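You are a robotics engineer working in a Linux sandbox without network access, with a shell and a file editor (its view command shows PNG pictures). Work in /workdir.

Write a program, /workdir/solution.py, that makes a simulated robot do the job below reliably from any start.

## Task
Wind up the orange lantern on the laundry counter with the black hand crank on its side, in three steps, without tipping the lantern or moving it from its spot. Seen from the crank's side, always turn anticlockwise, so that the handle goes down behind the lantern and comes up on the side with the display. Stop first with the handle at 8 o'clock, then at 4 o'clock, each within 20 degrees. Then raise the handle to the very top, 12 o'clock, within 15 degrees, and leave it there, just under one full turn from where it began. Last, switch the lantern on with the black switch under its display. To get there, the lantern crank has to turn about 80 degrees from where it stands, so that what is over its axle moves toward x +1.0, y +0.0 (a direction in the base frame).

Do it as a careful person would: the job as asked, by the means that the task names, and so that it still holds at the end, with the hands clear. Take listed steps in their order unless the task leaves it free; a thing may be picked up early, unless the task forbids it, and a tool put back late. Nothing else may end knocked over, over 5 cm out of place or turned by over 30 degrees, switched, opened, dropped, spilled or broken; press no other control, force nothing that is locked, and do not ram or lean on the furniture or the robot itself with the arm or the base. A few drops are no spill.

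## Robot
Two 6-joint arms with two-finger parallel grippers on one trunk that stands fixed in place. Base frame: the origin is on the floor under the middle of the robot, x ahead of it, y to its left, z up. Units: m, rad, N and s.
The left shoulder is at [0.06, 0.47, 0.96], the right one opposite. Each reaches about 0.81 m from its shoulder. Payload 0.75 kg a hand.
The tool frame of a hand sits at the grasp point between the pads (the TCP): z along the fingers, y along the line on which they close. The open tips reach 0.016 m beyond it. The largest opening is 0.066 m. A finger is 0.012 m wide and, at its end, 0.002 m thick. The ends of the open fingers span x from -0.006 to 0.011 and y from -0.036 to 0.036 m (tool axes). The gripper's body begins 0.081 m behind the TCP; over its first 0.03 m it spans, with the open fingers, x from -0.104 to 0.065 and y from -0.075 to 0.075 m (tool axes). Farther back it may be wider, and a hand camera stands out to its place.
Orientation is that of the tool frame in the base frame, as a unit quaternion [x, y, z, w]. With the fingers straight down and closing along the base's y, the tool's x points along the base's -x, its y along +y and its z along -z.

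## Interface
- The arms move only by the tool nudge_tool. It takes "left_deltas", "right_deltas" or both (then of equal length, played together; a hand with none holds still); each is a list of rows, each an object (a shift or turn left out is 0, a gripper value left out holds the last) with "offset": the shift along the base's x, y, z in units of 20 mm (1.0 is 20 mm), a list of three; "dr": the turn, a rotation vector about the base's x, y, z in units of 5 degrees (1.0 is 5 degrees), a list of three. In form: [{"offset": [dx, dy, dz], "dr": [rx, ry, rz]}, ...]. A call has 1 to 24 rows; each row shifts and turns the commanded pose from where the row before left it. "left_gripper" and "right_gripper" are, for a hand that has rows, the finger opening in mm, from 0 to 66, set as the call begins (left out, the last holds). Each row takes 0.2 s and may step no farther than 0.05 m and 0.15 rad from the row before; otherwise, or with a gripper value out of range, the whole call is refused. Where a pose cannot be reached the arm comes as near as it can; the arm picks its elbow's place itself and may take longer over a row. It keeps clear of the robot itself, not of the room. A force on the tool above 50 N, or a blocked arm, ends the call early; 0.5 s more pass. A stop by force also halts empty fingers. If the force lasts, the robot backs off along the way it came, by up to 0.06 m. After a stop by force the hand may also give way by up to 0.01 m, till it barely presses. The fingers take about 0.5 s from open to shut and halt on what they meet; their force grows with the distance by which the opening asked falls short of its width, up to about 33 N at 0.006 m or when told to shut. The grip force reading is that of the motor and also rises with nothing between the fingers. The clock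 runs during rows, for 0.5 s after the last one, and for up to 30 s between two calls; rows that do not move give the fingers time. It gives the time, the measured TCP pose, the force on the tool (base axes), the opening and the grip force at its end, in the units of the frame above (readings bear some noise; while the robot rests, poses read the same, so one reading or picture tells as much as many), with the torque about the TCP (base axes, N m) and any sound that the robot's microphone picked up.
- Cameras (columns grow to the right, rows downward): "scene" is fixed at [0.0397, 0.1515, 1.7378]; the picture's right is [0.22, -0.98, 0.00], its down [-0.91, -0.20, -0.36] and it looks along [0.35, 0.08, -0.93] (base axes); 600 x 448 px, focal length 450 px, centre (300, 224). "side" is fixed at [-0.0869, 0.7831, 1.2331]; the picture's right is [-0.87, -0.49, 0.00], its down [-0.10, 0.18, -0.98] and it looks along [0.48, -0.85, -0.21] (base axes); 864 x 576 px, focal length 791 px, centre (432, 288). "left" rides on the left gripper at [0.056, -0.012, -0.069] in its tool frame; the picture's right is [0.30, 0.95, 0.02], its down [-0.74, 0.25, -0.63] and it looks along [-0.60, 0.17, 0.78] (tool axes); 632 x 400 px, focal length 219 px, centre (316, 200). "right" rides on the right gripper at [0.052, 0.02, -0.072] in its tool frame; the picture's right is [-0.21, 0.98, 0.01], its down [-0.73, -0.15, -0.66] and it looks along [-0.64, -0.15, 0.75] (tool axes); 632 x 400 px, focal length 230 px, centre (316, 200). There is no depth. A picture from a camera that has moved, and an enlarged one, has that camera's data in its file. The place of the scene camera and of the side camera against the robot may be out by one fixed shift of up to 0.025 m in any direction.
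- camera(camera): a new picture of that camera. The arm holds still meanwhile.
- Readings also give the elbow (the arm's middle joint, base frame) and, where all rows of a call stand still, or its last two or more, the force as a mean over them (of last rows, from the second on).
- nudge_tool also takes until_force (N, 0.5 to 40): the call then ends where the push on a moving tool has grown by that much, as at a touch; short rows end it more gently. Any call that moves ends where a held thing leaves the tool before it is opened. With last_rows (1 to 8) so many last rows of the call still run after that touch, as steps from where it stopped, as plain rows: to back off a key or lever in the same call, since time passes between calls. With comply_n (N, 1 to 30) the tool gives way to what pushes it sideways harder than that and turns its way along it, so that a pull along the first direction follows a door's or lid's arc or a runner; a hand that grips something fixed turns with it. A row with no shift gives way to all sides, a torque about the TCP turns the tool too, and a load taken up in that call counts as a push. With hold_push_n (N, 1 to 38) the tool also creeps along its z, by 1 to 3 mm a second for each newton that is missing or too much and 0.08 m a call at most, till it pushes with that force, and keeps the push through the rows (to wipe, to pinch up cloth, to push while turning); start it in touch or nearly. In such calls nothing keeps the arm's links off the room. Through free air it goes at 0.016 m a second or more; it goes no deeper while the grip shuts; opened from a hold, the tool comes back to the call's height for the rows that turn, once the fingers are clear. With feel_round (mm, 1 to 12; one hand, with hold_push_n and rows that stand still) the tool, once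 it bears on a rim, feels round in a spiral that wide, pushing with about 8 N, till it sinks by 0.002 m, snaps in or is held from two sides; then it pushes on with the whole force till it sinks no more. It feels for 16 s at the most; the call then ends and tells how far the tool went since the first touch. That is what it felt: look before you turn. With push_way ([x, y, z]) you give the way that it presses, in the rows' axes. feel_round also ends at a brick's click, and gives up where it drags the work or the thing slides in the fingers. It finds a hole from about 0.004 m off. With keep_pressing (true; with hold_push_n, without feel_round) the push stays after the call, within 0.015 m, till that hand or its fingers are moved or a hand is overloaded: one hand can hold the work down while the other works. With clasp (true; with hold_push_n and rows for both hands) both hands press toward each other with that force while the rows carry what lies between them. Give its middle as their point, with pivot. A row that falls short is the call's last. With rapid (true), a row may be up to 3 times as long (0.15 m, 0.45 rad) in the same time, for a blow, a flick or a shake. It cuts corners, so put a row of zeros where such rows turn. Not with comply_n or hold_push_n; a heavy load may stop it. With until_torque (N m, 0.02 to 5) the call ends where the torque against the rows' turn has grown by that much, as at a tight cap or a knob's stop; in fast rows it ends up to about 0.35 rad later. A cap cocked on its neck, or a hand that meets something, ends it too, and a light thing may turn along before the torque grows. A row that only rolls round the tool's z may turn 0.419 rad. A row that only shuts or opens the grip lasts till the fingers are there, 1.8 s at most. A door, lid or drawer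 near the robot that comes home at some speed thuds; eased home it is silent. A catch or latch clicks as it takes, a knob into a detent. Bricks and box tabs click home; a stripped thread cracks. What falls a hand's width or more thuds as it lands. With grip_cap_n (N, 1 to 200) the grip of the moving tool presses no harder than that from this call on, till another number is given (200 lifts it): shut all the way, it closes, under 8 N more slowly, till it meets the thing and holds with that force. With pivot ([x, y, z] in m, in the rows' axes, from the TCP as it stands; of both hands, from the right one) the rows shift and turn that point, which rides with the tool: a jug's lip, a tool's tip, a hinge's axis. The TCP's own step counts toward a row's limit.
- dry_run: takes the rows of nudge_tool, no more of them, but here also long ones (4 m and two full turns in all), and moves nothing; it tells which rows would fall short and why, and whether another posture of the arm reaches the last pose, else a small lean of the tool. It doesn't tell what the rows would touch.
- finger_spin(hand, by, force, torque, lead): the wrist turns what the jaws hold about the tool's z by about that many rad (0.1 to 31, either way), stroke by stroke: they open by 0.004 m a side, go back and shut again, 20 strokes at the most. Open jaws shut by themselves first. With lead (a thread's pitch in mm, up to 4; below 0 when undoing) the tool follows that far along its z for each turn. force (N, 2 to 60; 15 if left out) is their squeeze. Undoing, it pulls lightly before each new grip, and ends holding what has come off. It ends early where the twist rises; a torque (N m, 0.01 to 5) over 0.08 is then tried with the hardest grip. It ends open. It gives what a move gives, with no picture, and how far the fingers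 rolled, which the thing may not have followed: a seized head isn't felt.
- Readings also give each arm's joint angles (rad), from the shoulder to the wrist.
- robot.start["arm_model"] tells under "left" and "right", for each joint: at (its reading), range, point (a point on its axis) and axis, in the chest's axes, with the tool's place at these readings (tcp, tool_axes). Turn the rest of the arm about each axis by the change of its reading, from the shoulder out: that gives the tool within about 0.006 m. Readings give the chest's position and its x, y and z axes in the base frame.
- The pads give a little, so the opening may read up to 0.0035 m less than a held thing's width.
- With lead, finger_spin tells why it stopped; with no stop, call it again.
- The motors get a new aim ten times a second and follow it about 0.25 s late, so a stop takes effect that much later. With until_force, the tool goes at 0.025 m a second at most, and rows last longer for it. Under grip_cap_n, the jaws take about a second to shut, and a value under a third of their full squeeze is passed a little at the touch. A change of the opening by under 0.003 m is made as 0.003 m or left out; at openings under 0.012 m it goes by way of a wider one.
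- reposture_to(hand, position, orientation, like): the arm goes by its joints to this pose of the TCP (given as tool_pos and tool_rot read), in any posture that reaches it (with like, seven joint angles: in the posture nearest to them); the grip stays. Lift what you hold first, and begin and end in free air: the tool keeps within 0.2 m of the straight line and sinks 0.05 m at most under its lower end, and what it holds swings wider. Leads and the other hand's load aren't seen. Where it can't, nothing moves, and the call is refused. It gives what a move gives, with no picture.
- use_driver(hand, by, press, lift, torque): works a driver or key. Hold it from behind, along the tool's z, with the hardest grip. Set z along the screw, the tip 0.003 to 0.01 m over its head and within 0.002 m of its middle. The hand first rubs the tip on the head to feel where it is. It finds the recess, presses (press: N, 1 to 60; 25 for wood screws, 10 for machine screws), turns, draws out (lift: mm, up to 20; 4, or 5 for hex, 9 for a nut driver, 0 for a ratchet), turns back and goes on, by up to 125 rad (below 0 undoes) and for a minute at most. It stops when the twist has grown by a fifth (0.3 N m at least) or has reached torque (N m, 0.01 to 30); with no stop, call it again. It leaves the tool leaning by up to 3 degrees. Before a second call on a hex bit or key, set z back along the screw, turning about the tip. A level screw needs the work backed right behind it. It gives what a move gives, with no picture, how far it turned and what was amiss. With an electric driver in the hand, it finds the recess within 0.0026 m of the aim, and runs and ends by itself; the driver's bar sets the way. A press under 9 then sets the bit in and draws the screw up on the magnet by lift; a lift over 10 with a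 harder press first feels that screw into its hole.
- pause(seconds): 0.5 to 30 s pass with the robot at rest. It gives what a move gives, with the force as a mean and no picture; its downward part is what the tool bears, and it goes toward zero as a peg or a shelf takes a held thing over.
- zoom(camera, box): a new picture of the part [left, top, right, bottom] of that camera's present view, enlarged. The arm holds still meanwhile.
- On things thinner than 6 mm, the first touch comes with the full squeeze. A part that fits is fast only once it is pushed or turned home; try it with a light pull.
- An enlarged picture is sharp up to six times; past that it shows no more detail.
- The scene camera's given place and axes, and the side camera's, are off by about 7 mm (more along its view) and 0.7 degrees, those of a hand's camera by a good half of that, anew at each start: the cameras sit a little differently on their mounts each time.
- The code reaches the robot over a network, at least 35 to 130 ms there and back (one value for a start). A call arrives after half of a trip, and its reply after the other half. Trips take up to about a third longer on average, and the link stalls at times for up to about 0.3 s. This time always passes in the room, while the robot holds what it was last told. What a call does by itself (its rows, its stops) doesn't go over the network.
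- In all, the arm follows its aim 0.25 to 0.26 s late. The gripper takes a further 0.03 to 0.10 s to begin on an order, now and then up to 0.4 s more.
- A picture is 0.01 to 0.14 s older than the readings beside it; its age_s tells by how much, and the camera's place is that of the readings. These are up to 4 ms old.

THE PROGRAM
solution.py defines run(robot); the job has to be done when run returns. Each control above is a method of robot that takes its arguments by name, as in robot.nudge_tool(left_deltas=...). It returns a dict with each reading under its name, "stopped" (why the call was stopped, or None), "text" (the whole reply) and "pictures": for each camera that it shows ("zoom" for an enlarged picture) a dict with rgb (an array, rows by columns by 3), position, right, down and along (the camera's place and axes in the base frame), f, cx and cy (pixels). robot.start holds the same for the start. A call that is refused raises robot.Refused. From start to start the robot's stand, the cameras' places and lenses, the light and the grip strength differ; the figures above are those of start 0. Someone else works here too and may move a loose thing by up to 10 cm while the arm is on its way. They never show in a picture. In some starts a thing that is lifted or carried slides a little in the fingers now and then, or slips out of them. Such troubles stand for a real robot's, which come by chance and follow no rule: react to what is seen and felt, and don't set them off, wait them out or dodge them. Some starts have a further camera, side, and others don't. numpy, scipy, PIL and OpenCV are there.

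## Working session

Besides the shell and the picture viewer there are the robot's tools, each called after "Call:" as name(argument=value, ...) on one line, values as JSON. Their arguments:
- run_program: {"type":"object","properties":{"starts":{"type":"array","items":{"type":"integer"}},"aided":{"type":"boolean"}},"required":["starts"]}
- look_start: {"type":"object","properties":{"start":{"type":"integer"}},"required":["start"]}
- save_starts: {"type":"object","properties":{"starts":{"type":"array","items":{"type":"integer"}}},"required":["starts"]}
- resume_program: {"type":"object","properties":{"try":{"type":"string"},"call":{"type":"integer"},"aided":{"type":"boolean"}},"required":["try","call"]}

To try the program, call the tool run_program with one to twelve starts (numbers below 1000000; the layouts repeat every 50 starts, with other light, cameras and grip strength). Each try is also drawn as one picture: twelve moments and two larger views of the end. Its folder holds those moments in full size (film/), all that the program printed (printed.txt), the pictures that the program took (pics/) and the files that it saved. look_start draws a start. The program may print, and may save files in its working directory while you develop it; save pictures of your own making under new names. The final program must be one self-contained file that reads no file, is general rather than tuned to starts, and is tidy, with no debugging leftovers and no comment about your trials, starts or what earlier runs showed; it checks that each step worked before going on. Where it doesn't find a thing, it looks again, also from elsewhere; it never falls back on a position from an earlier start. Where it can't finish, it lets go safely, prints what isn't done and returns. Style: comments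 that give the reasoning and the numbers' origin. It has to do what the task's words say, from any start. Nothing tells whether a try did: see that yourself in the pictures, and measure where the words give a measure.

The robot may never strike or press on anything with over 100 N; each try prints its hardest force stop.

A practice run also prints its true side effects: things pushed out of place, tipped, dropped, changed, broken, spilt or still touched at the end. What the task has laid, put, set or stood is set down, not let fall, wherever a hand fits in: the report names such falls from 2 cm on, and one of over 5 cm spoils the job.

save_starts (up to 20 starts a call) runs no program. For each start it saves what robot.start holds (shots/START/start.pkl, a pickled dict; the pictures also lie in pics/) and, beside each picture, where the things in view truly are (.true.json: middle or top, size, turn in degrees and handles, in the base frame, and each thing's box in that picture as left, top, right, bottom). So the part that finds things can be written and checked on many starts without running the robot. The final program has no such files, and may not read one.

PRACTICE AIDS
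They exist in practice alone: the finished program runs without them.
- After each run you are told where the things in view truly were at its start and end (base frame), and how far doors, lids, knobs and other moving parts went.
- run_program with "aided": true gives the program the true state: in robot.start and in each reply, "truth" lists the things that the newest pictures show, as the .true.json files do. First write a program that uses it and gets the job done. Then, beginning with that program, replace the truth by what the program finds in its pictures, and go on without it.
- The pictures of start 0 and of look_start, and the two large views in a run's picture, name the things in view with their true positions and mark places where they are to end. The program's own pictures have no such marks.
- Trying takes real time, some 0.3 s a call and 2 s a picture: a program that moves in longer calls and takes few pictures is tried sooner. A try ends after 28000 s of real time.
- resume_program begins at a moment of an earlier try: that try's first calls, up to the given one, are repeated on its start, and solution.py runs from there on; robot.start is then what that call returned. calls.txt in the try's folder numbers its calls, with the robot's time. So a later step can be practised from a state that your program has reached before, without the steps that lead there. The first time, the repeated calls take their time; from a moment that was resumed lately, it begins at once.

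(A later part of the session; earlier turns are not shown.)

```bash
cd /workdir && ls && wc -l src/* && cat src/g_job.py
```

```text
armx.py
b.sh
c1.py
c2.py
c3.py
c4.py
c5.py
c6.py
c7.py
c8.py
c9.py
dev.py
e1.py
e2.py
e3.py
e4.py
ed.py
exp1.py
exp2.py
exp3.py
exp4.py
exp5.py
exp6.py
exp7.py
exp_head.py
exp_head2.py
f1.py
f2.py
f3.py
f4.py
f5.py
f6.py
f7.py
final_v1.py
g1.py
g2.py
g3.py
k1.py
k10.py
k2.py
k3.py
k4.py
k5.py
k6.py
k7.py
k8.py
k9.py
kin.py
mk.sh
mkfinal.py
mont.py
o1.txt
o13.py
o2.txt
ocap.py
omv.py
osw.py
ov.py
p1.py
p2.py
p3.py
p4.py
p5.py
p6.py
pics
pp.sh
r1.py
r2.py
r3.py
r4.py
room.py
runs
shots
show.py
solution.py
src
src_032
src_036
src_040
src_046
start0
summ.py
t.sh
util.py
v0.py
v1.py
v10.py
v11.py
v2.py
v3.py
v4.py
v5.py
v6.py
v7.py
v8.py
v9.py
x1.py
x2.py
   72 src/a_geom.py
  106 src/b_shapes.py
  222 src/c_vision.py
  178 src/d_arm.py
  119 src/e_belief.py
  271 src/f_plan.py
  373 src/g_job.py
   48 src/z_dev.py
 1389 total


# ---------------------------------------------------------------- the job

# The crank takes about 0.7 N m: half comes from the pads' twist (N m), half from a force at its radius (N).
CRANK_TWIST, CRANK_FORCE = 0.35, 7.0
# With the joints' friction on top, this stays under the 50 N at which the robot stops.
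HOLDING_FORCE = 27.0


class Job:
    """The steps of the job. Each checks its result and raises Trouble if it has failed."""

    def __init__(self, robot):
        self.robot = robot
        # With the display toward the robot, the crank is on the left hand's side.
        self.worker, self.holder = self.arms = Arm(robot, "left"), Arm(robot, "right")
        self.belief = Belief(robot, {arm.hand: arm for arm in self.arms})
        self.plan, self.dip, self.depth = None, None, None
        self.stopped_at, self.switched, self.askew, self.slid = {}, False, 0.0, np.zeros(2)
        self.weight, self.effort = HOLDING_FORCE, CRANK_FORCE

    @property
    def lantern(self):
        return self.belief.lantern

    def move(self, arm, path, speed):
        if not path:
            raise Trouble(f"there is no clear way for the {arm.hand} hand")
        if not arm.follow(path, speed):
            raise Trouble(f"the {arm.hand} arm was held up on its way")

    def draw_out(self, arm):
        """Takes a hand that is close to anything straight into free air."""
        pose = arm.pose()
        if self.plan.clearance(arm, pose, arm.opening) < 0.012:
            shift = self.plan.way_out(arm, pose)
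            self.move(arm, [pose @ Pose(share * shift) for share in (0.2, 0.5, 1)], 0.06)

    def stand_back(self, arm):
        """Takes a hand to where it is clear of the lantern and sees all of it."""
        self.draw_out(arm)
        if self.plan.over_rack(arm):
            self.move(arm, self.plan.over_rack(arm), 0.1)
        routes = (self.plan.route(arm, pose) for pose in self.plan.viewpoints(arm)[:3])
        self.move(arm, next(filter(None, routes), None), 0.15)

    def approach(self, arm, target, shift=None, stride=np.inf):
        """Brings a hand to target(), a pose at the lantern. It stops to look after each stride and a shift short of
        the target, and plans anew if the lantern is farther off than the arm's own error of 25 mm explains."""
        shift = self.plan.way_out(arm, target()) if shift is None else shift
        self.draw_out(arm)
        for _ in range(10):
            path = self.plan.route(arm, target() @ Pose(shift))
            if not path:
                self.stand_back(arm)
                path = self.plan.route(arm, target() @ Pose(shift)) or []
            leg = path[:1 + sum(arm.pose().gap(pose)[0] < stride for pose in path[1:])]
            self.move(arm, leg, 0.15)
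            self.look(arm)
            if leg == path and arm.pose().gap(target() @ Pose(shift))[0] < 0.035:
                return self.move(arm, [target() @ Pose(share * shift) for share in (0.85, 0.6, 0.3, 0)], 0.06)
        raise Trouble("the lantern keeps moving")

    def look(self, arm, crank=False, least=0.4):
        """Finds the lantern with a hand's camera; the second picture allows for a move of 0.1 m."""
        if self.belief.look(arm, crank, least):
            return
        say("# LOOK AGAIN")
        self.belief.loosen(0.04, 15 * DEG)
        if not self.belief.look(arm, crank):
            raise Trouble(f"the {arm.hand} camera doesn't find the lantern where it was")

    def survey(self):
        """Finds the lantern with whichever fixed camera sees it."""
        for _ in range(3):
            for camera in ("scene", "side"):
                fit = camera in self.robot.start["pictures"] and self.belief.survey(camera)
                if fit:
                    return fit
            # A hand may hide the lantern. Leaning back at the shoulder takes it up and away from the counter.
            for arm in self.arms:
                angles = arm.chain.angles(arm.pose())
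                if angles[1] > -0.5:
                    path = [arm.chain.tool(angles + [0, -lean, lean / 2, 0, 0, 0]) for lean in (0.1, 0.2, 0.3)]
                    self.move(arm, path, 0.1)
        raise Trouble("the lantern was not found")

    def find(self):
        """Finds the lantern and the counter from afar, then with each hand's camera from nearby."""
        fit = self.survey()
        self.plan = Planner(self.belief, counter_corner(View(self.robot.start["pictures"]["scene"]), fit.thing.pose.p))
        for arm in self.arms:
            self.stand_back(arm)
        fit = self.survey()
        self.look(self.worker, crank=True)
        self.look(self.holder)
        # The fixed camera misplaces the counter just as it has misplaced the lantern.
        self.plan.corner = self.plan.corner.shifted(self.lantern.pose.p - fit.thing.pose.p)

    def bear_down(self, path, shares, aside=0.0):
        """Presses the holding hand down at each pose of a path with a share of the weight, and aside with a force."""
        if not self.holder.follow(path, 0.03, [np.r_[aside - share * self.weight * UP, 0, 0, 0] for share in shares]):
            self.weight *= 0.85
            raise Trouble("the robot stopped the hand that holds the lantern")

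    def seat(self):
        return self.plan.on_cap(self.holder, self.dip, self.depth)

    def check_hold(self):
        """15 mm aside a finger comes off the cap, and with nothing under it the hand sinks by 60 mm."""
        say("# seat", (self.holder.pose().p - self.seat().p) * 1000, tr())
        if self.holder.pose().gap(self.seat())[0] > 0.015:
            raise Trouble("the holding hand is off the cap")

    def hold(self):
        """Presses the lantern onto the counter by its cap. It is too wide for the fingers
        anywhere, and the 10 N that the crank takes would tip it or push it away."""
        arm = self.holder
        self.dip, self.depth = self.plan.holding_dip(arm), self.plan.cap_depth(arm)
        # The hand comes in level: from higher up, its camera would look past the cap.
        # Until it is held the lantern may be moved by someone, hence the short strides.
        self.approach(arm, lambda: self.seat().shifted(0.02 * UP), rot(-self.dip * EY) @ (-0.05 * UP), stride=0.05)
        self.set_down()

    def set_down(self):
        """Lowers the holding hand from just above the cap and lets it bear on it."""
        self.look(self.holder)
        above, self.weight = self.seat().shifted(0.01 * UP), min(self.weight, HOLDING_FORCE)
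        self.move(self.holder, [above], 0.03)
        self.bear_down([above] + [self.seat()] * 4, (0, 0.15, 0.4, 0.7, 1))
        say("# held", self.dip / DEG, self.depth, self.holder.felt, "gap", self.holder.reading.gap(self.holder.aim)[0])
        self.check_hold()

    def hold_harder(self):
        """Presses by up to a third harder, in steps that keep the reading well under the robot's limit."""
        seat = self.holder.pose()
        while self.weight < 35 and np.linalg.norm(self.holder.felt) < 38:
            self.weight += 3
            self.bear_down([seat] * 2, (1, 1))

    def brace(self):
        """Sets the holding hand against the coming stroke. It leans against 0.4 of the stroke's level
        force, which is the share of the cap's height at which the axle lies."""
        arm, self.depth = self.holder, self.plan.cap_depth(self.holder)
        if arm.pose().gap(self.seat())[0] > 0.005:
            arm.relax()
            self.move(arm, [arm.pose().shifted(0.015 * UP), self.seat().shifted(0.02 * UP)], 0.04)
            self.set_down()
        self.hold_harder()
        self.bear_down([arm.pose()] * 2, (1, 1), -0.4 * self.effort * self.plan.thrust() * self.lantern.pose.R[:, 0])

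    def globe(self):
        """Where on the counter the holding hand's camera sees the middle of the globe, right before it."""
        fit = self.belief.sight(self.holder, least=0.3)
        return (fit.thing if fit else self.lantern).pose(0.165 * UP)[:2]

    def turn_lantern(self, by):
        """Turns the lantern on its spot with the holding hand, by 8 degrees at the most, and looks how far it went."""
        spot, seat, by = self.lantern.pose, self.holder.pose(), np.clip(by, -8 * DEG, 8 * DEG)
        places = [spot @ Pose(R=rot(share * by * UP)) for share in (0, 0.5, 1)]
        path = [place @ spot.inv() @ seat for place in places]
        if self.plan.leeway(self.holder, path[-1]) < 0:
            return
        self.bear_down(path, (1, 1, 1))
        self.lantern.pose = places[-1]
        self.belief.loosen(0.003, 4 * DEG)
        self.look(self.worker)
        self.askew += rotvec(spot.R.T @ self.lantern.pose.R)[2]
        say("# turned", self.askew / DEG, tr())

    def bring_in_reach(self):
        """Where the crank faces so far away that part of its circle is out of reach, turns it toward
        the working arm. That is undone at the end, and stays under the 30 degrees that count as out of place."""
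        for _ in range(3):
            if abs(self.askew) > 19 * DEG or self.plan.in_reach(self.worker):
                return
            x, y, _ = self.lantern.pose.inv()(self.worker.chain.shoulder)
            self.turn_lantern(np.arctan2(-x, y))

    def straighten(self):
        """Turns the lantern back by as much as it was turned to bring the crank in reach."""
        for _ in range(4):
            if abs(self.askew) > 3 * DEG:
                self.stand_back(self.worker)
                self.turn_lantern(-self.askew)

    def roll(self, span, globe):
        """Turns the crank by the gripped handle, 8 degrees a call while the globe stays in its place, and tells how
        far it went. The arm is soft, so it is given a force: along the circle as much as keeps the handle
        going (0.4 N more for each degree that it trails), and across the circle what cancels any force felt there."""
        arm, lantern = self.worker, self.lantern
        axle, axis, start = lantern.pose(AXLE_HEIGHT * UP), lantern.pose.R[:, 1], arm.pose()
        grip = start(PADS) - axle
        spoke = unit(grip - grip @ axis * axis)
        ways = np.column_stack([np.cross(axis, spoke), spoke, axis])
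        force, turned, rolled = self.effort * EX, 0.0, 0.0
        for _ in range(int(span / (5 * DEG)) + 4):
            step = min(8 * DEG, span - turned)
            path, loads = [], []
            for more in np.linspace(0, step, 4):
                R, swing = rot((rolled + 1.05 * more) * axis) @ start.R, rot((turned + more) * axis)
                path.append(Pose(axle + swing @ grip - R @ PADS, R))
                loads.append(np.r_[swing @ ways @ force, CRANK_TWIST * axis])
            if step < 2 * DEG or not self.plan.smooth(arm, path):
                break
            # Pads that slip let the hand roll on beyond the plan, so its room is checked as it goes.
            if turned and self.plan.ease(arm, path[1:], arm.opening, CRANK) < -0.003:
                break
            if not arm.follow(path, 0.05, loads):
                break
            now, aimed = arm.pose(), turned + step
            turned = np.arctan2(*(now(PADS) - axle) @ ways[:, :2])
            rolled = rotvec(now.R @ start.R.T) @ axis
            felt, doubt = arm.force()
            aside = np.linalg.solve(np.eye(3) + doubt / 4 ** 2, felt - force[0] * swing @ ways[:, 0]) @ swing @ ways
            say("      aimed %.1f turned %.1f rolled %.1f est %.1f" % (aimed / DEG, turned / DEG, rolled / DEG, (lantern.crank + turned) / DEG), "P", force, "felt", aside + [force[0], 0, 0], "r %.1f a %.1f" % (1000 * np.linalg.norm(np.cross(now(PADS) - axle, axis)), 1000 * (now(PADS) - axle) @ axis))
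            shift = np.linalg.norm(self.globe() - globe)
            say("# g %.1f" % (1000 * shift))
            if shift > 0.003:  # three times the pictures' scatter
                self.plan.braced = True
                break
            if np.linalg.norm(now(PADS) - axle - rot(turned * axis) @ grip) > 0.005:
                break  # off the circle: the grip slides
            force = np.clip(force + np.r_[0.4 * (aimed - turned) / DEG, -0.5 * aside[1:]], [3, -6, -6], [18, 6, 6])
        self.effort = force[0]
        return turned

    def stroke(self, goal):
        """Grips the handle, turns it toward a crank angle, lets go and looks where it is."""
        arm = self.worker
        if self.plan.braced:
            self.brace()
        stroke = self.plan.stroke(arm, goal)
        path = self.plan.swivel(arm, stroke.pose(self.lantern))
        say("STROKE %.0f/%.0f:%.0f e%.0f" % (stroke.slant / DEG, stroke.roll / DEG, stroke.span / DEG, stroke.ease * 1000), bool(path))
        if path:
            self.move(arm, path, 0.06)
        else:
            self.approach(arm, lambda: stroke.pose(self.lantern))
        self.look(arm, least=0.25)  # this near, the hand's shadow can hide half of the edges
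        arm.settle(stroke.pose(self.lantern))
        self.belief.loosen(0.003, 2 * DEG, 15 * DEG)
        globe = self.globe()
        arm.grip(0, 4)
        if not 0.012 < arm.opening < 0.023:  # the handle is 18 mm thick, and the pads give
            raise Trouble("the fingers missed the handle")
        began, span = self.lantern.crank, min(stroke.span, goal - self.lantern.crank)
        self.lantern.crank += self.roll(span, globe)
        arm.relax()
        arm.grip(AROUND_HANDLE)
        self.slid += self.globe() - globe
        say("# slid", self.slid * 1000)
        self.look(arm, crank=True, least=0.25)
        self.check_hold()
        if self.effort > 9.5:  # about what the hold bears without slipping
            self.hold_harder()
        # Where the crank has stuck, the next stroke begins with the force at which this one ended.
        if self.lantern.crank - began > span / 2:
            self.effort = (self.effort + CRANK_FORCE) / 2

    def wind(self, hour):
        """Brings the handle to a stop, to within 5 degrees by the pictures, and lets it rest there."""
        self.worker.grip(AROUND_HANDLE)
        goal, strokes = min(STOPS[hour], 357 * DEG), 0  # the crank's travel ends at the top
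        while self.lantern.crank < goal - 5 * DEG:
            if strokes == 12:  # even at the edge of the arm's reach a stroke gains 10 degrees
                raise Trouble("the crank doesn't turn")
            if np.linalg.norm(self.slid) > 0.035:  # one more slip might take it the 0.05 m that count as out of place
                raise Trouble("the lantern slides away under the hand")
            self.stroke(goal)
            strokes += 1
        say("# stop", self.lantern.crank / DEG, tr())
        self.robot.pause(seconds=2)
        self.stopped_at[hour] = self.lantern.crank
        print(f"The handle rests {(self.lantern.crank - STOPS[hour]) / DEG:+.0f} degrees from {hour} o'clock.")

    def clicked(self):
        return any("click" in arm.sounds for arm in self.arms)

    def press(self, arm, touch):
        """Presses the switch, which the fingers meet at the pose touch, 3 N harder at a time until it clicks
        or they have gone past its travel of 5 mm. The rocker's edge rises by 30 degrees as it goes in; the push
        rises by only half of that, or the fingers would slide off. The holding hand pushes back with about a third
        of the force: the cap is nearly four times as high as the switch, so more would tip the lantern."""
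        back, seat = self.lantern.pose.R[:, 0], self.holder.pose()
        way = unit(back + np.tan(15 * DEG) * UP)
        before = touch.shifted(-0.007 * way)
        arm.settle(before)
        arm.sounds = self.holder.sounds = ""
        for push in range(0, 28, 3):
            self.bear_down([seat] * 2, (1, 1), -(3 + push / 3) * back)
            depth = min(push / 3 - 1, 4) / 1000  # a stretched arm is stiff, so it also goes in by 1 mm at a time
            moved = arm.follow([before, touch.shifted(depth * way)], 0.02, [np.r_[push * way, 0, 0, 0]] * 2)
            if self.clicked() or not moved or (arm.pose().p - touch.p) @ way > 0.008:
                break
        say("# pressed", push, self.lantern.pose.inv()(arm.pose()([0, 0, 0.0155])) * 1000, tr())
        self.bear_down([seat] * 2, (1, 1))
        arm.follow([touch.shifted(-gap * back) for gap in (0.004, 0.012)], 0.04)
        self.switched = self.clicked()
        self.belief.loosen(0.003, 2 * DEG)

    def switch_on(self):
        """Tips the rocker over with the shut fingers; with no click, it tries a little lower and higher."""
        arm = self.worker
        angles = self.plan.press(arm)
        say("# press", arm.hand, np.array(angles) / DEG)
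        self.approach(arm, lambda: press_pose(self.lantern, *angles, 0.03))
        # The fingers' end reaches 2.5 mm above its middle line; it holds best if it doesn't overlap the rocker.
        for rise in (-0.0025, -0.005, 0.001):
            self.look(arm)
            arm.grip(0)
            self.move(arm, [press_pose(self.lantern, *angles, 0.012)], 0.05)
            self.look(arm)
            self.press(arm, press_pose(self.lantern, *angles, 0).shifted(rise * UP))
            self.move(arm, [press_pose(self.lantern, *angles, 0.03)], 0.05)
            arm.grip(AROUND_HANDLE)
            if self.switched:
                print("The switch has clicked over.")
                return
        raise Trouble("the switch didn't click")

    def let_go(self):
        """Takes both hands clear, the holding one last."""
        for arm in self.arms:
            for _ in range(3):
                try:
                    arm.relax()
                    if arm.opening < AROUND_HANDLE - 0.005:
                        arm.grip(AROUND_HANDLE)
                    if self.plan:
                        self.stand_back(arm)
                    break
                except (Trouble, self.robot.Refused) as trouble:
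                    print("While letting go:", trouble)

    def undone(self):
        """What is left to do, by the steps' checks and a last look with the hands clear."""
        if 12 in self.stopped_at:
            self.belief.loosen(0.003, 2 * DEG, 15 * DEG)
            if any(self.belief.look(arm, crank=True) for arm in self.arms):
                self.stopped_at[12] = self.lantern.crank
        left = [f"bringing the handle to rest at {hour} o'clock" for hour, goal in STOPS.items()
                if abs(self.stopped_at.get(hour, np.inf) - goal) > 15 * DEG]
        if not self.switched:
            left.append("switching the lantern on")
        if abs(self.askew) > 5 * DEG:
            left.append("turning the lantern back to face as it did")
        return left


def run(robot):
    job = Job(robot)
    # After a failed step, a fresh look and a fresh hold go on from where the crank stands.
    for _ in range(4):
        try:
            job.find()
            job.hold()
            job.bring_in_reach()
            for hour in STOPS:
                if hour not in job.stopped_at:
                    job.wind(hour)
            job.switch_on()
            job.straighten()
        except (Trouble, robot.Refused) as trouble:
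            say("# TROUBLE", trouble)
            print("Letting go:", trouble)
        finally:
            job.let_go()
        if job.switched:
            break
    for step in job.undone():
        print("Not done:", step)
```

```bash
cd /workdir && cat src/f_plan.py src/e_belief.py
```

```text
# ---------------------------------------------------------------- planning

WIDE, AROUND_HANDLE = 0.066, 0.040  # finger openings
FINGERTIP = np.array([0.003, 0, 0.0155])
PADS = np.array([0.002, 0, -0.003])  # where the handle's axis is to cross the fingers


@lru_cache
def hand_balls(opening):
    """Balls (x, y, z, radius) that fill a hand, in its tool's axes, as measured on the gripper."""
    balls = [[0.056, y, -0.077, 0.016] for y in (-0.014, 0.014)]  # camera
    balls += [[0, 0, z, 0.036] for z in (-0.11, -0.14, -0.17, -0.2)]  # motor and wrist
    for side in (-1, 1):
        for t in (0, 0.12, 0.25, 0.4, 0.6, 0.8, 1):  # finger
            balls += [[x, side * (opening / 2 + y), 0.0155 - 0.069 * t, 0]
                      for x in (-0.0025 - 0.024 * t, 0.0083 + 0.022 * t) for y in (0.006 * t, 0.001 + 0.028 * t)]
        balls += [[x, side * y, z, 0.011]  # rail
                  for x in (-0.012, 0.012) for y in (0.025, 0.045, 0.066) for z in (-0.076, -0.09)]
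        balls += [[x, side * 0.008, z, 0.019] for x, z in ((-0.098, -0.102), (-0.08, -0.114))]  # bracket
    return np.array(balls)


def pointing(azimuth, dip):
    """The tool's axes with its fingers toward an azimuth, dipped below level, its camera underneath."""
    return rot(azimuth * UP) @ rot((np.pi / 2 + dip) * EY)


class Stroke:
    """One grip on the handle, and the angle (span) through which it turns the crank. The fingers slant
    from the handle's axis; they come from above at roll 0, and from the display's side at 90 degrees.
    With a skew the pads lie across the handle by that angle, so that they wring the lantern about the vertical."""

    GRIPS = list(product(np.arange(26, 79, 4) * DEG, np.arange(-50, 121, 4) * DEG))

    def __init__(self, slant, roll, skew=0.0, span=0.0):
        self.slant, self.roll, self.skew, self.span = slant, roll, skew, span

    def pose(self, lantern, turn=0.0):
        # The handle doesn't spin on its lever, so the hand rolls with it, and a little ahead: the pads'
        # friction then gives about half of the crank's torque, where it would otherwise add as much.
        R = rot((1.05 * turn + min(turn, 4 * DEG) - self.roll) * EY) @ pointing(self.skew - np.pi / 2, self.slant)
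        # 11 mm in from the handle's end, which keeps the fingertips 6 mm off the lever.
        handle = AXLE_HEIGHT * UP + rot((lantern.crank + turn) * EY) @ [0, 0.076, CRANK_RADIUS]
        return lantern.pose @ Pose(handle - R @ PADS, R)


def press_pose(lantern, swing, dip, bank, gap):
    """The end of the shut fingers a gap before the top edge of the switched-off rocker, where it takes
    the least force. The hand is swung about the vertical, dipped and banked from pointing square at it."""
    R = pointing(swing, dip) @ rot(bank * UP)
    edge = ROCKER_PIVOT + rot(-ROCKER_THROW * EY) @ [-0.0045, 0, 0.0133]
    return lantern.pose @ Pose(edge - gap * EX - R @ [0, 0, 0.0155], R)


class Planner:
    """Chooses poses and ways that the arms reach and that keep them clear of everything."""

    def __init__(self, belief, corner):
        self.belief, self.corner, self.braced = belief, corner, False

    def leeway(self, arm, pose):
        """How far inside the arm's range a pose is, in m (0.1 m for a radian); below 0 outside it."""
        angles, chain = arm.angles_to_read(pose), arm.chain
        # The joints keep 5 degrees for corrections, and the wrist stays 11 degrees from straight, where it whips round.
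        low, high = chain.limits.T
        joints = min(np.minimum(angles - low, high - angles).min() - 0.08, angles[4] - 0.2)
        return min(0.1 * joints, chain.spare_reach(pose @ arm.mount(arm.error).inv()) - 0.004)

    def clearance(self, arm, pose, opening, touching=()):
        """The room to spare round a hand and its arm, in m, but for the parts that it is to touch."""
        lantern, balls = self.belief.lantern, hand_balls(opening)
        centres, radii = pose(balls[:, :3]), balls[:, 3]
        # Past the counter's edges a hand may dip a little lower than its top.
        x, y, _ = self.corner.inv()(centres).T
        free = centres[:, 2] - lantern.pose.p[2] + np.clip(np.maximum(-x, y) - 0.01, 0, 0.02)
        for solid, place in lantern.parts():
            if solid not in touching:
                free = np.minimum(free, solid.distance(place.inv()(centres)))
        for other in self.belief.arms.values():
            if other is not arm:
                theirs = hand_balls(other.opening)
                free = np.minimum(free, (cdist(centres, other.pose()(theirs[:, :3])) - theirs[:, 3]).min(1) - 0.014)
                # The robot itself keeps a hand away from where the other wrist is aimed, lower while that one presses.
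                free = np.minimum(free, cdist(centres, other.aim(np.outer([-0.14, -0.18, -0.22], UP))).min(1) - 0.06)
        # An error of a few degrees moves a part the more, the farther it is from the fingertips.
        return (free - radii - 0.002 - 0.06 * np.linalg.norm(balls[:, :3], axis=1)).min()

    def elbow_room(self, arm, pose):
        """How far an arm is from the space past the counter's left end, where a drying rack stands. Its top
        bar, 0.41 m above the counter, begins 0.07 m before the corner and 0.265 m to its left; below,
        it slopes away. The arm is filled with balls 0.06 m wide, two abreast at the elbow's housing."""
        frames = arm.chain.frames(arm.chain.angles(pose))
        upper = frames[1](block((-0.06, 0), (-0.03, 0.03), (0.3,)))
        fore = frames[2](np.vstack([block((0,), (-0.015, 0.015), (0.05, 0.25)), block((0,), (0,), (0.1, 0.15, 0.2))]))
        hand = pose(block((-0.08, 0.05), (-0.05, 0.05), (-0.09,)))
        x, y, z = self.corner.inv()(np.vstack([upper, fore, hand, pose.p])).T
        gaps = np.array([-0.07 - x, 0.93 * (0.265 - y) + 0.38 * (0.41 - z)])
        return (np.linalg.norm(np.maximum(gaps, 0), axis=0) + np.minimum(gaps.max(0), 0)).min() - 0.045

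    def over_rack(self, arm):
        """Poses that take a hand from the far side of the rack's top bar up, back and round to the counter;
        none for a hand on this side. In the raised posture, the whole hand is 0.07 m above the bar."""
        if self.corner.inv()(arm.pose().p)[1] < 0.265:
            return []
        now = arm.chain.angles(arm.pose())
        raised = np.r_[now[0], -0.4, 1.1, 0, 1.3, now[5]]
        swung = np.r_[self.bearing(arm), raised[1:5], 0]
        return [arm.chain.tool(angles) for angles in np.r_[np.linspace(now, raised, 10), np.linspace(raised, swung, 16)]]

    def ease(self, arm, poses, opening, touching=()):
        """The least room of any kind over some poses; more than 12 mm is no better. The rack's place is
        known only half as well as the others, so its room counts half."""
        least = min([0.012] + [self.leeway(arm, pose) for pose in poses])
        for pose in poses:
            if least > -0.004:
                least = min(least, self.clearance(arm, pose, opening, touching), self.elbow_room(arm, pose) / 2)
        return least

    def smooth(self, arm, poses):
        """A jump of the angles is a joint's end, or the wrist whipping through its straight posture."""
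        return abs(np.diff([arm.angles_to_read(pose) for pose in poses], axis=0)).max() < 0.45

    def route(self, arm, goal):
        """Poses from where the hand is to a goal in free air, or None: straight if that keeps 0.02 m
        of room, else by the joints in a bow. Near an end that has less room, it only has to gain room."""
        def room(pose):
            return np.r_[self.clearance(arm, pose, arm.opening), self.elbow_room(arm, pose), 3 * self.leeway(arm, pose)]

        def lack(poses, wanted=(0.02, 0.02, 0), gain=0.15):
            wants = [np.min([wanted] + [has + gain * np.linalg.norm(pose.p - p) for p, has in ends], axis=0)
                     for pose in poses]
            return np.maximum(np.subtract(wants, [room(pose) for pose in poses]), 0).ravel()

        def bowed(shape):
            bow = (1 - t) * chain.angles(start) + t * chain.angles(goal) + np.sin(np.pi * t) * shape[:6]
            bow[:, :3] += np.sin(2 * np.pi * t) * shape[6:]
            return [chain.tool(angles) for angles in bow]

        def clear(poses):
            between = [one.toward(other, k / 8) for one, other in zip(poses, poses[1:]) for k in range(8)]
            return lack(between, (0.004, 0, 0), 0).max() < 0.004

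        chain, start = arm.chain, arm.pose()
        ends = [(pose.p, room(pose) - 0.002) for pose in (start, goal)]
        turn = abs(chain.angles(goal) - chain.angles(start)).max()
        if turn > 4.7:  # no room to unwind the wrist on the way
            return None
        # The steps are short at the ends, where it is tight.
        t = np.sin(np.linspace(0, np.pi / 2, 5 + int(8 * turn)))[:, None] ** 2
        straight = [start.toward(goal, share) for share in t[:, 0]]
        if self.smooth(arm, straight) and lack(straight).max() < 0.002 and clear(straight):
            return straight[1:]
        # The search begins with no bow, then with the shoulder or the elbow raised.
        best = np.inf, None
        for joints in ((0, 0, 0), (0, -0.5, 0), (-0.2, 0, -0.5)):
            shape = np.r_[joints, np.zeros(6)] + 0.01
            found = least_squares(lambda shape: np.r_[lack(bowed(shape)), 0.004 * shape], shape, max_nfev=15, x_scale=0.2)
            worst = found.fun[:-len(shape)].max()
            if worst < best[0] and clear(bowed(found.x)):
                best = worst, bowed(found.x)[1:]
            if best[0] < 0.004:
                break
        return best[1]

    def swivel(self, arm, goal):
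        """Poses that roll the open fingers round the handle to a new grip, or None. On the way the fingers may
        slant more or less, whichever gives the most room."""
        start, grip = arm.pose(), Pose(PADS)
        if np.linalg.norm(start(PADS) - goal(PADS)) > 0.025:
            return None
        shares = np.linspace(0, 1, 3 + int(start.gap(goal)[1] / 0.1))
        ways = [[(start @ grip).toward(goal @ grip, t) @ Pose(R=rot(bow * np.sin(np.pi * t) * EY)) @ grip.inv()
                 for t in shares] for bow in np.array([0, -8, 8, -16, 16, -24, 24]) * DEG]
        eases = [self.ease(arm, way[1:-1], AROUND_HANDLE, (LEVER,)) if self.smooth(arm, way) else -1 for way in ways]
        return ways[np.argmax(np.round(eases, 3))][1:] if max(eases) > -0.004 else None

    def way_out(self, arm, pose):
        """A shift of up to 0.05 m, in the tool's axes, that takes a hand from a pose at the lantern into free air."""
        def merit(shift):
            poses = [pose @ Pose(share * shift) for share in (0.2, 0.5, 1)]
            room = sum(min(0.025, self.clearance(arm, each, arm.opening)) for each in poses) + 0.1 * np.linalg.norm(shift)
            return room + 10 * min(0, self.leeway(arm, poses[-1]), self.elbow_room(arm, poses[-1]) / 2 - 0.005)
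        ways = product((0, -20, 20, -40, 40, -60, 60), (0.05, 0.035, 0.02, 0.01))
        return max((rot(angle * DEG * EY) @ (-length * UP) for angle, length in ways), key=merit)

    def bearing(self, arm):
        x, y, _ = self.belief.lantern.pose.p - arm.chain.shoulder
        return np.arctan2(y, x)

    def viewpoints(self, arm):
        """Poses that show the whole lantern between and past the open fingers, the best first."""
        lantern, lens = self.belief.lantern, self.belief.brackets[arm.hand].p
        found = []
        for swing, dip in product((0, -20, 20, -40, 40), (58, 68, 48)):
            R = pointing(self.bearing(arm) + swing * DEG, dip * DEG)
            pose = Pose(lantern.pose(0.14 * UP) - R @ (lens + 0.26 * unit(FINGERTIP - lens)), R)
            sees_crank = -R[:, 2] @ lantern.pose.R[:, 1] if arm.hand == "left" else 0
            if self.leeway(arm, pose) > 0 and min(self.clearance(arm, pose, WIDE), self.elbow_room(arm, pose) / 3) > 0.01:
                found.append((sees_crank - abs(swing) / 200 - abs(dip - 58) / 50, pose))
        return [pose for _, pose in sorted(found, key=lambda entry: -entry[0])]

    def thrust(self):
        """The share of the coming stroke's force that goes toward the lantern's back, taken 20 degrees into
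        the stroke. It is only braced against once the lantern has slid, since that costs reach and time."""
        return self.braced * np.cos(self.belief.lantern.crank + 20 * DEG)

    def cap_depth(self, arm):
        """How far past the cap's middle the fingertips stand: where a sliding lantern has to push them uphill."""
        onward = self.thrust() * self.belief.lantern.pose.R[:, 0] @ rot(self.bearing(arm) * UP)[:, 0]
        return 0.008 if onward > -0.25 else -0.012

    def on_cap(self, arm, dip, depth):
        """The open fingers laid astride the cap, which is 6 mm lower there, their tips a depth past its middle."""
        R = pointing(self.bearing(arm), dip)
        return Pose(self.belief.lantern.pose((LANTERN_HEIGHT - 0.006) * UP) - R @ [0.010, 0, FINGERTIP[2] - depth], R)

    def holding_dip(self, arm):
        """At about 18 degrees the pads' edges bear on the cap; steeper fingers stand on their slippery tips.
        The elbow has to stay bent: in a stretched arm the joints' friction alone reads as 35 N."""
        def merit(dip):
            pose = self.on_cap(arm, dip, 0.008)
            reach = min(0.05, arm.chain.spare_reach(pose)) + 10 * min(0, self.leeway(arm, pose))
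            return reach - 0.01 * abs(dip - 18 * DEG)
        return max(np.arange(14, 35) * DEG, key=merit)

    def in_reach(self, arm):
        """Whether there is room for a short stroke all along the rest of the handle's circle."""
        def room(lantern, grip):
            return self.ease(arm, [Stroke(*grip).pose(lantern, turn * DEG) for turn in (0, 6, 12)], AROUND_HANDLE, CRANK)
        now = self.belief.lantern
        return all(any(room(Lantern(now.pose, crank), grip) > 0.001 for grip in Stroke.GRIPS)
                   for crank in np.arange(now.crank, 345 * DEG, 20 * DEG))

    def stroke(self, arm, goal):
        """The next stroke toward a crank angle. Where the arm can't roll through the whole step,
        the step is shared out evenly over as few grips as will do."""
        lantern, left = self.belief.lantern, goal - self.belief.lantern.crank
        # The wrist should stay near where it is, and near a grip from above, which the circle's bottom needs.
        near = [arm.angles_to_read(pose) for pose in (arm.pose(), Stroke(45 * DEG, 20 * DEG).pose(lantern))]
        best = -np.inf, None
        bracing = 8 * DEG * self.thrust()  # about 0.4 N m, half of what the handle's force does to turn the lantern
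        for (slant, roll), skew in product(Stroke.GRIPS, {bracing, 0.0}):
            stroke = Stroke(slant, roll, skew)
            angles, ease = arm.angles_to_read(stroke.pose(lantern)), np.inf
            cost = 0.006 * abs(slant - 45 * DEG) + 0.0015 * abs(angles - near).max(1).sum() + 0.06 * abs(skew - bracing)
            for turn in np.linspace(0, left, int(left / (4 * DEG)) + 2):
                pose = stroke.pose(lantern, turn)
                before, angles = angles, arm.angles_to_read(pose)
                ease = min(ease, self.ease(arm, [pose], AROUND_HANDLE, CRANK))
                if ease < -0.003 or abs(angles - before).max() > 0.45:
                    break
                # Twice the span is worth 10 mm of room, but never the last of it.
                span = left / np.ceil(left / (turn + 1e-6))
                merit = 0.01 * np.log(span) + 0.7 * ease + 4 * min(ease, 0) - cost
                if turn > 0 and merit > best[0]:
                    best = merit, Stroke(slant, roll, skew, span)
                    best[1].ease = ease
        if not best[1]:
            raise Trouble("no grip on the handle is within reach")
        return best[1]

    def press(self, arm):
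        """The swing, dip and bank of the hand for the switch: as square on to it as there is room for."""
        def merit(angles):
            poses = [press_pose(self.belief.lantern, *angles, gap) for gap in (0.02, 0.05)]
            near = press_pose(self.belief.lantern, *angles, -0.012)
            ease = min(self.ease(arm, poses, 0), self.ease(arm, [near], 0, (ROCKER, BODY)))
            return ease + 4 * min(ease, 0) - np.square(angles) @ [0.012, 0.012, 0.008]
        return max(block(range(-60, 61, 10), range(15, 46, 5), range(-45, 46, 15)) * DEG, key=merit)


# ---------------------------------------------------------------- knowing where things are

class Belief:
    """A Kalman filter over the lantern's place and the errors of the arms and the fixed cameras.
    The readings put a hand up to 25 mm wrong, by an amount that changes as the wrist turns;
    a few pictures of the lantern from different postures bring that down to a millimetre or two."""

    PLAY = variances([0.0015] * 3, [0.6 * DEG] * 3)  # backlash and bending, which change from move to move
    # The lantern's x, y, z, two tilts, yaw and crank before a close look. It stands flat, so it hardly tilts.
    UNSEEN = variances(0.04, 0.04, 0.02, 0.1 * DEG, 0.1 * DEG, 15 * DEG, 15 * DEG)

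    def __init__(self, robot, arms):
        self.robot, self.arms, self.lantern = robot, arms, None
        # The sizes of these errors are those that the robot's description gives.
        arm = block_diag(variances(np.array([1.5, 1.5, 2, 2.5, 2.5, 2.5]) * DEG, [0.004] * 3, [DEG] * 3), self.PLAY)
        self.doubt = block_diag(self.UNSEEN, arm, arm)
        self.slots = {"left": slice(7, 25), "right": slice(25, 43)}
        self.brackets, self.lens_shifts, self.finger_quality = {}, {}, {}
        for hand, arm in arms.items():
            picture = robot.start["pictures"][hand]
            self.brackets[hand] = arm.reading.inv() @ View(picture).pose
            self.lens_shifts[hand], self.finger_quality[hand] = np.zeros(3), 0.3
            self.place_lens(arm, picture)

    def place_lens(self, arm, picture):
        """A hand's camera sits some millimetres off its given place; its open fingers show how."""
        fingers = Fingers(arm.reading, arm.opening)
        fit = Fit(View(picture), fingers, variances([0.004] * 3), spreads=(14, 10, 8, 6, 4, 3, 2, 1.5))
        if fit.quality > self.finger_quality[arm.hand]:
            self.lens_shifts[arm.hand], self.finger_quality[arm.hand] = -arm.reading.R.T @ fit.step, fit.quality

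    def loosen(self, shift=0.0, yaw=0.0, crank=0.0):
        """Allows for the lantern and its crank having moved by about that much."""
        self.doubt[:7, :7] += variances(shift, shift, 0, 0, 0, yaw, crank)

    def survey(self, camera):
        """Looks for the lantern anywhere in reach with a fixed camera."""
        picture = self.robot.camera(camera=camera)["pictures"][camera]
        view = View(picture)
        # Where the search begins: at a worktop's usual height, the crank 80 degrees before 8 o'clock.
        old = self.lantern or Lantern(Pose([0, 0, 0.88]), STOPS[8] - 80 * DEG)
        guess = LanternCap(Pose([0.45, 0, old.pose.p[2]]), old.crank, old.rocker)
        anywhere = self.UNSEEN + variances(1, 1, 0, 0, 0, 10, 0)
        places = [np.r_[x, y, np.zeros(5)] for x in np.arange(-0.2, 0.31, 0.1) for y in np.arange(-0.4, 0.51, 0.1)]
        # The cap is found first; each likely place is then enlarged, and the whole lantern tried in every direction.
        for rough in match(view, guess, anywhere, places, reach=0.06, keep=6)[:3]:
            middle = rough.thing.pose(LANTERN_HEIGHT / 2 * UP)
            half = view.size / view.size[1] * min(0.17 * view.f / np.linalg.norm(middle - view.pose.p), view.size[1] / 2)
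            centre = np.clip(view.project(middle), half, view.size - half)
            box = [int(edge) for edge in np.r_[centre - half, centre + half]]
            close = View(self.robot.zoom(camera=camera, box=box)["pictures"]["zoom"])
            turns = [np.r_[np.zeros(5), yaw, 0] for yaw in np.arange(-180, 180, 12) * DEG]
            fit = match(close, Lantern(rough.thing.pose, old.crank, old.rocker), anywhere, turns, reach=0.03, keep=6)[0]
            # Chance edges bear out about a quarter of an outline, the real ones more than half.
            if fit.quality > 0.35 and len(fit.weight) > 150:
                self.lantern = fit.thing
                # A fixed camera's own place is out by up to 25 mm.
                self.doubt[:7], self.doubt[:, :7] = 0, 0
                self.doubt[:7, :7] = fit.covariance + variances([0.018] * 3, 0, 0, 3 * DEG, 5 * DEG)
                return fit
        return None

    def effect(self, arm):
        """How each error shows to a hand's camera: that of the arm as the opposite move of the lantern."""
        axle, tool = self.lantern.pose(AXLE_HEIGHT * UP), arm.pose()
        effect = np.eye(7, len(self.doubt))
        for column, change in enumerate(1e-5 * np.eye(18), self.slots[arm.hand].start):
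            move = arm.pose(change) @ tool.inv()
            effect[:6, column] = -np.r_[move(axle) - axle, rotvec(move.R)] / 1e-5
        return effect

    def sight(self, arm, crank=False, least=0.4):
        """Finds the lantern with a hand's camera, near where it is believed to be; with crank, the crank
        may be anywhere. None if the picture bears out less than the least share of its outline."""
        picture = self.robot.camera(camera=arm.hand)["pictures"][arm.hand]
        view, bracket = View(picture), self.brackets[arm.hand]
        arm.reading = view.pose @ bracket.inv()
        if arm.opening > 0.06:
            self.place_lens(arm, picture)
        view.pose = arm.pose() @ bracket.shifted(self.lens_shifts[arm.hand])
        effect = self.effect(arm)
        doubt = effect @ self.doubt @ effect.T

        # Sliding the outline covers shifts across the view; seeds cover distance, roll, yaw and the crank.
        toward = unit(self.lantern.pose(AXLE_HEIGHT * UP) - view.pose.p)
        ways = np.r_[toward, np.zeros(4)], np.r_[np.zeros(3), toward, 0], np.eye(7)[5], np.eye(7)[6]
        steps = [way * np.sqrt(way @ doubt @ way) for way in ways]
        turns = [0] + [k * step for step in steps[1:] for k in (-1.3, 1.3)]
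        seeds = [k * steps[0] + turn for k in (-2, -1, 0, 1, 2) for turn in turns]
        reach = 0.015 + 2.5 * np.sqrt(np.diag(doubt)[:3].max())
        covers = [part for each in self.arms.values() for part in Fingers(each.pose(), each.opening).parts()]
        fit = match(view, self.lantern, doubt, seeds, covers, reach)[0]
        if crank and fit.quality:
            fit = with_best_crank(view, self.lantern, doubt, covers, fit.step)
        # With six freedoms, a chi-square over 30 comes by chance once in 25000 times.
        surprise = fit.step[:6] @ np.linalg.solve(doubt[:6, :6], fit.step[:6])
        return fit if fit.quality >= least and len(fit.weight) >= 60 and surprise <= 30 else None

    def look(self, arm, crank=False, least=0.4):
        """A sight of the lantern that also corrects the belief."""
        # Half of the play is taken to be new since the last picture.
        play = slice(self.slots[arm.hand].stop - 6, self.slots[arm.hand].stop)
        arm.error[12:] *= 0.5
        self.doubt[play] *= 0.5
        self.doubt[:, play] *= 0.5
        self.doubt[play, play] += 0.75 * self.PLAY
        fit = self.sight(arm, crank, least)
        if fit:
            effect = self.effect(arm)
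            doubt = effect @ self.doubt @ effect.T
            gain = self.doubt @ effect.T @ np.linalg.inv(doubt)
            change = gain @ fit.step
            self.doubt -= gain @ (doubt - fit.covariance) @ gain.T
            self.lantern = self.lantern.changed(change[:7])
            for hand, each in self.arms.items():
                each.error += change[self.slots[hand]]
        return fit
```

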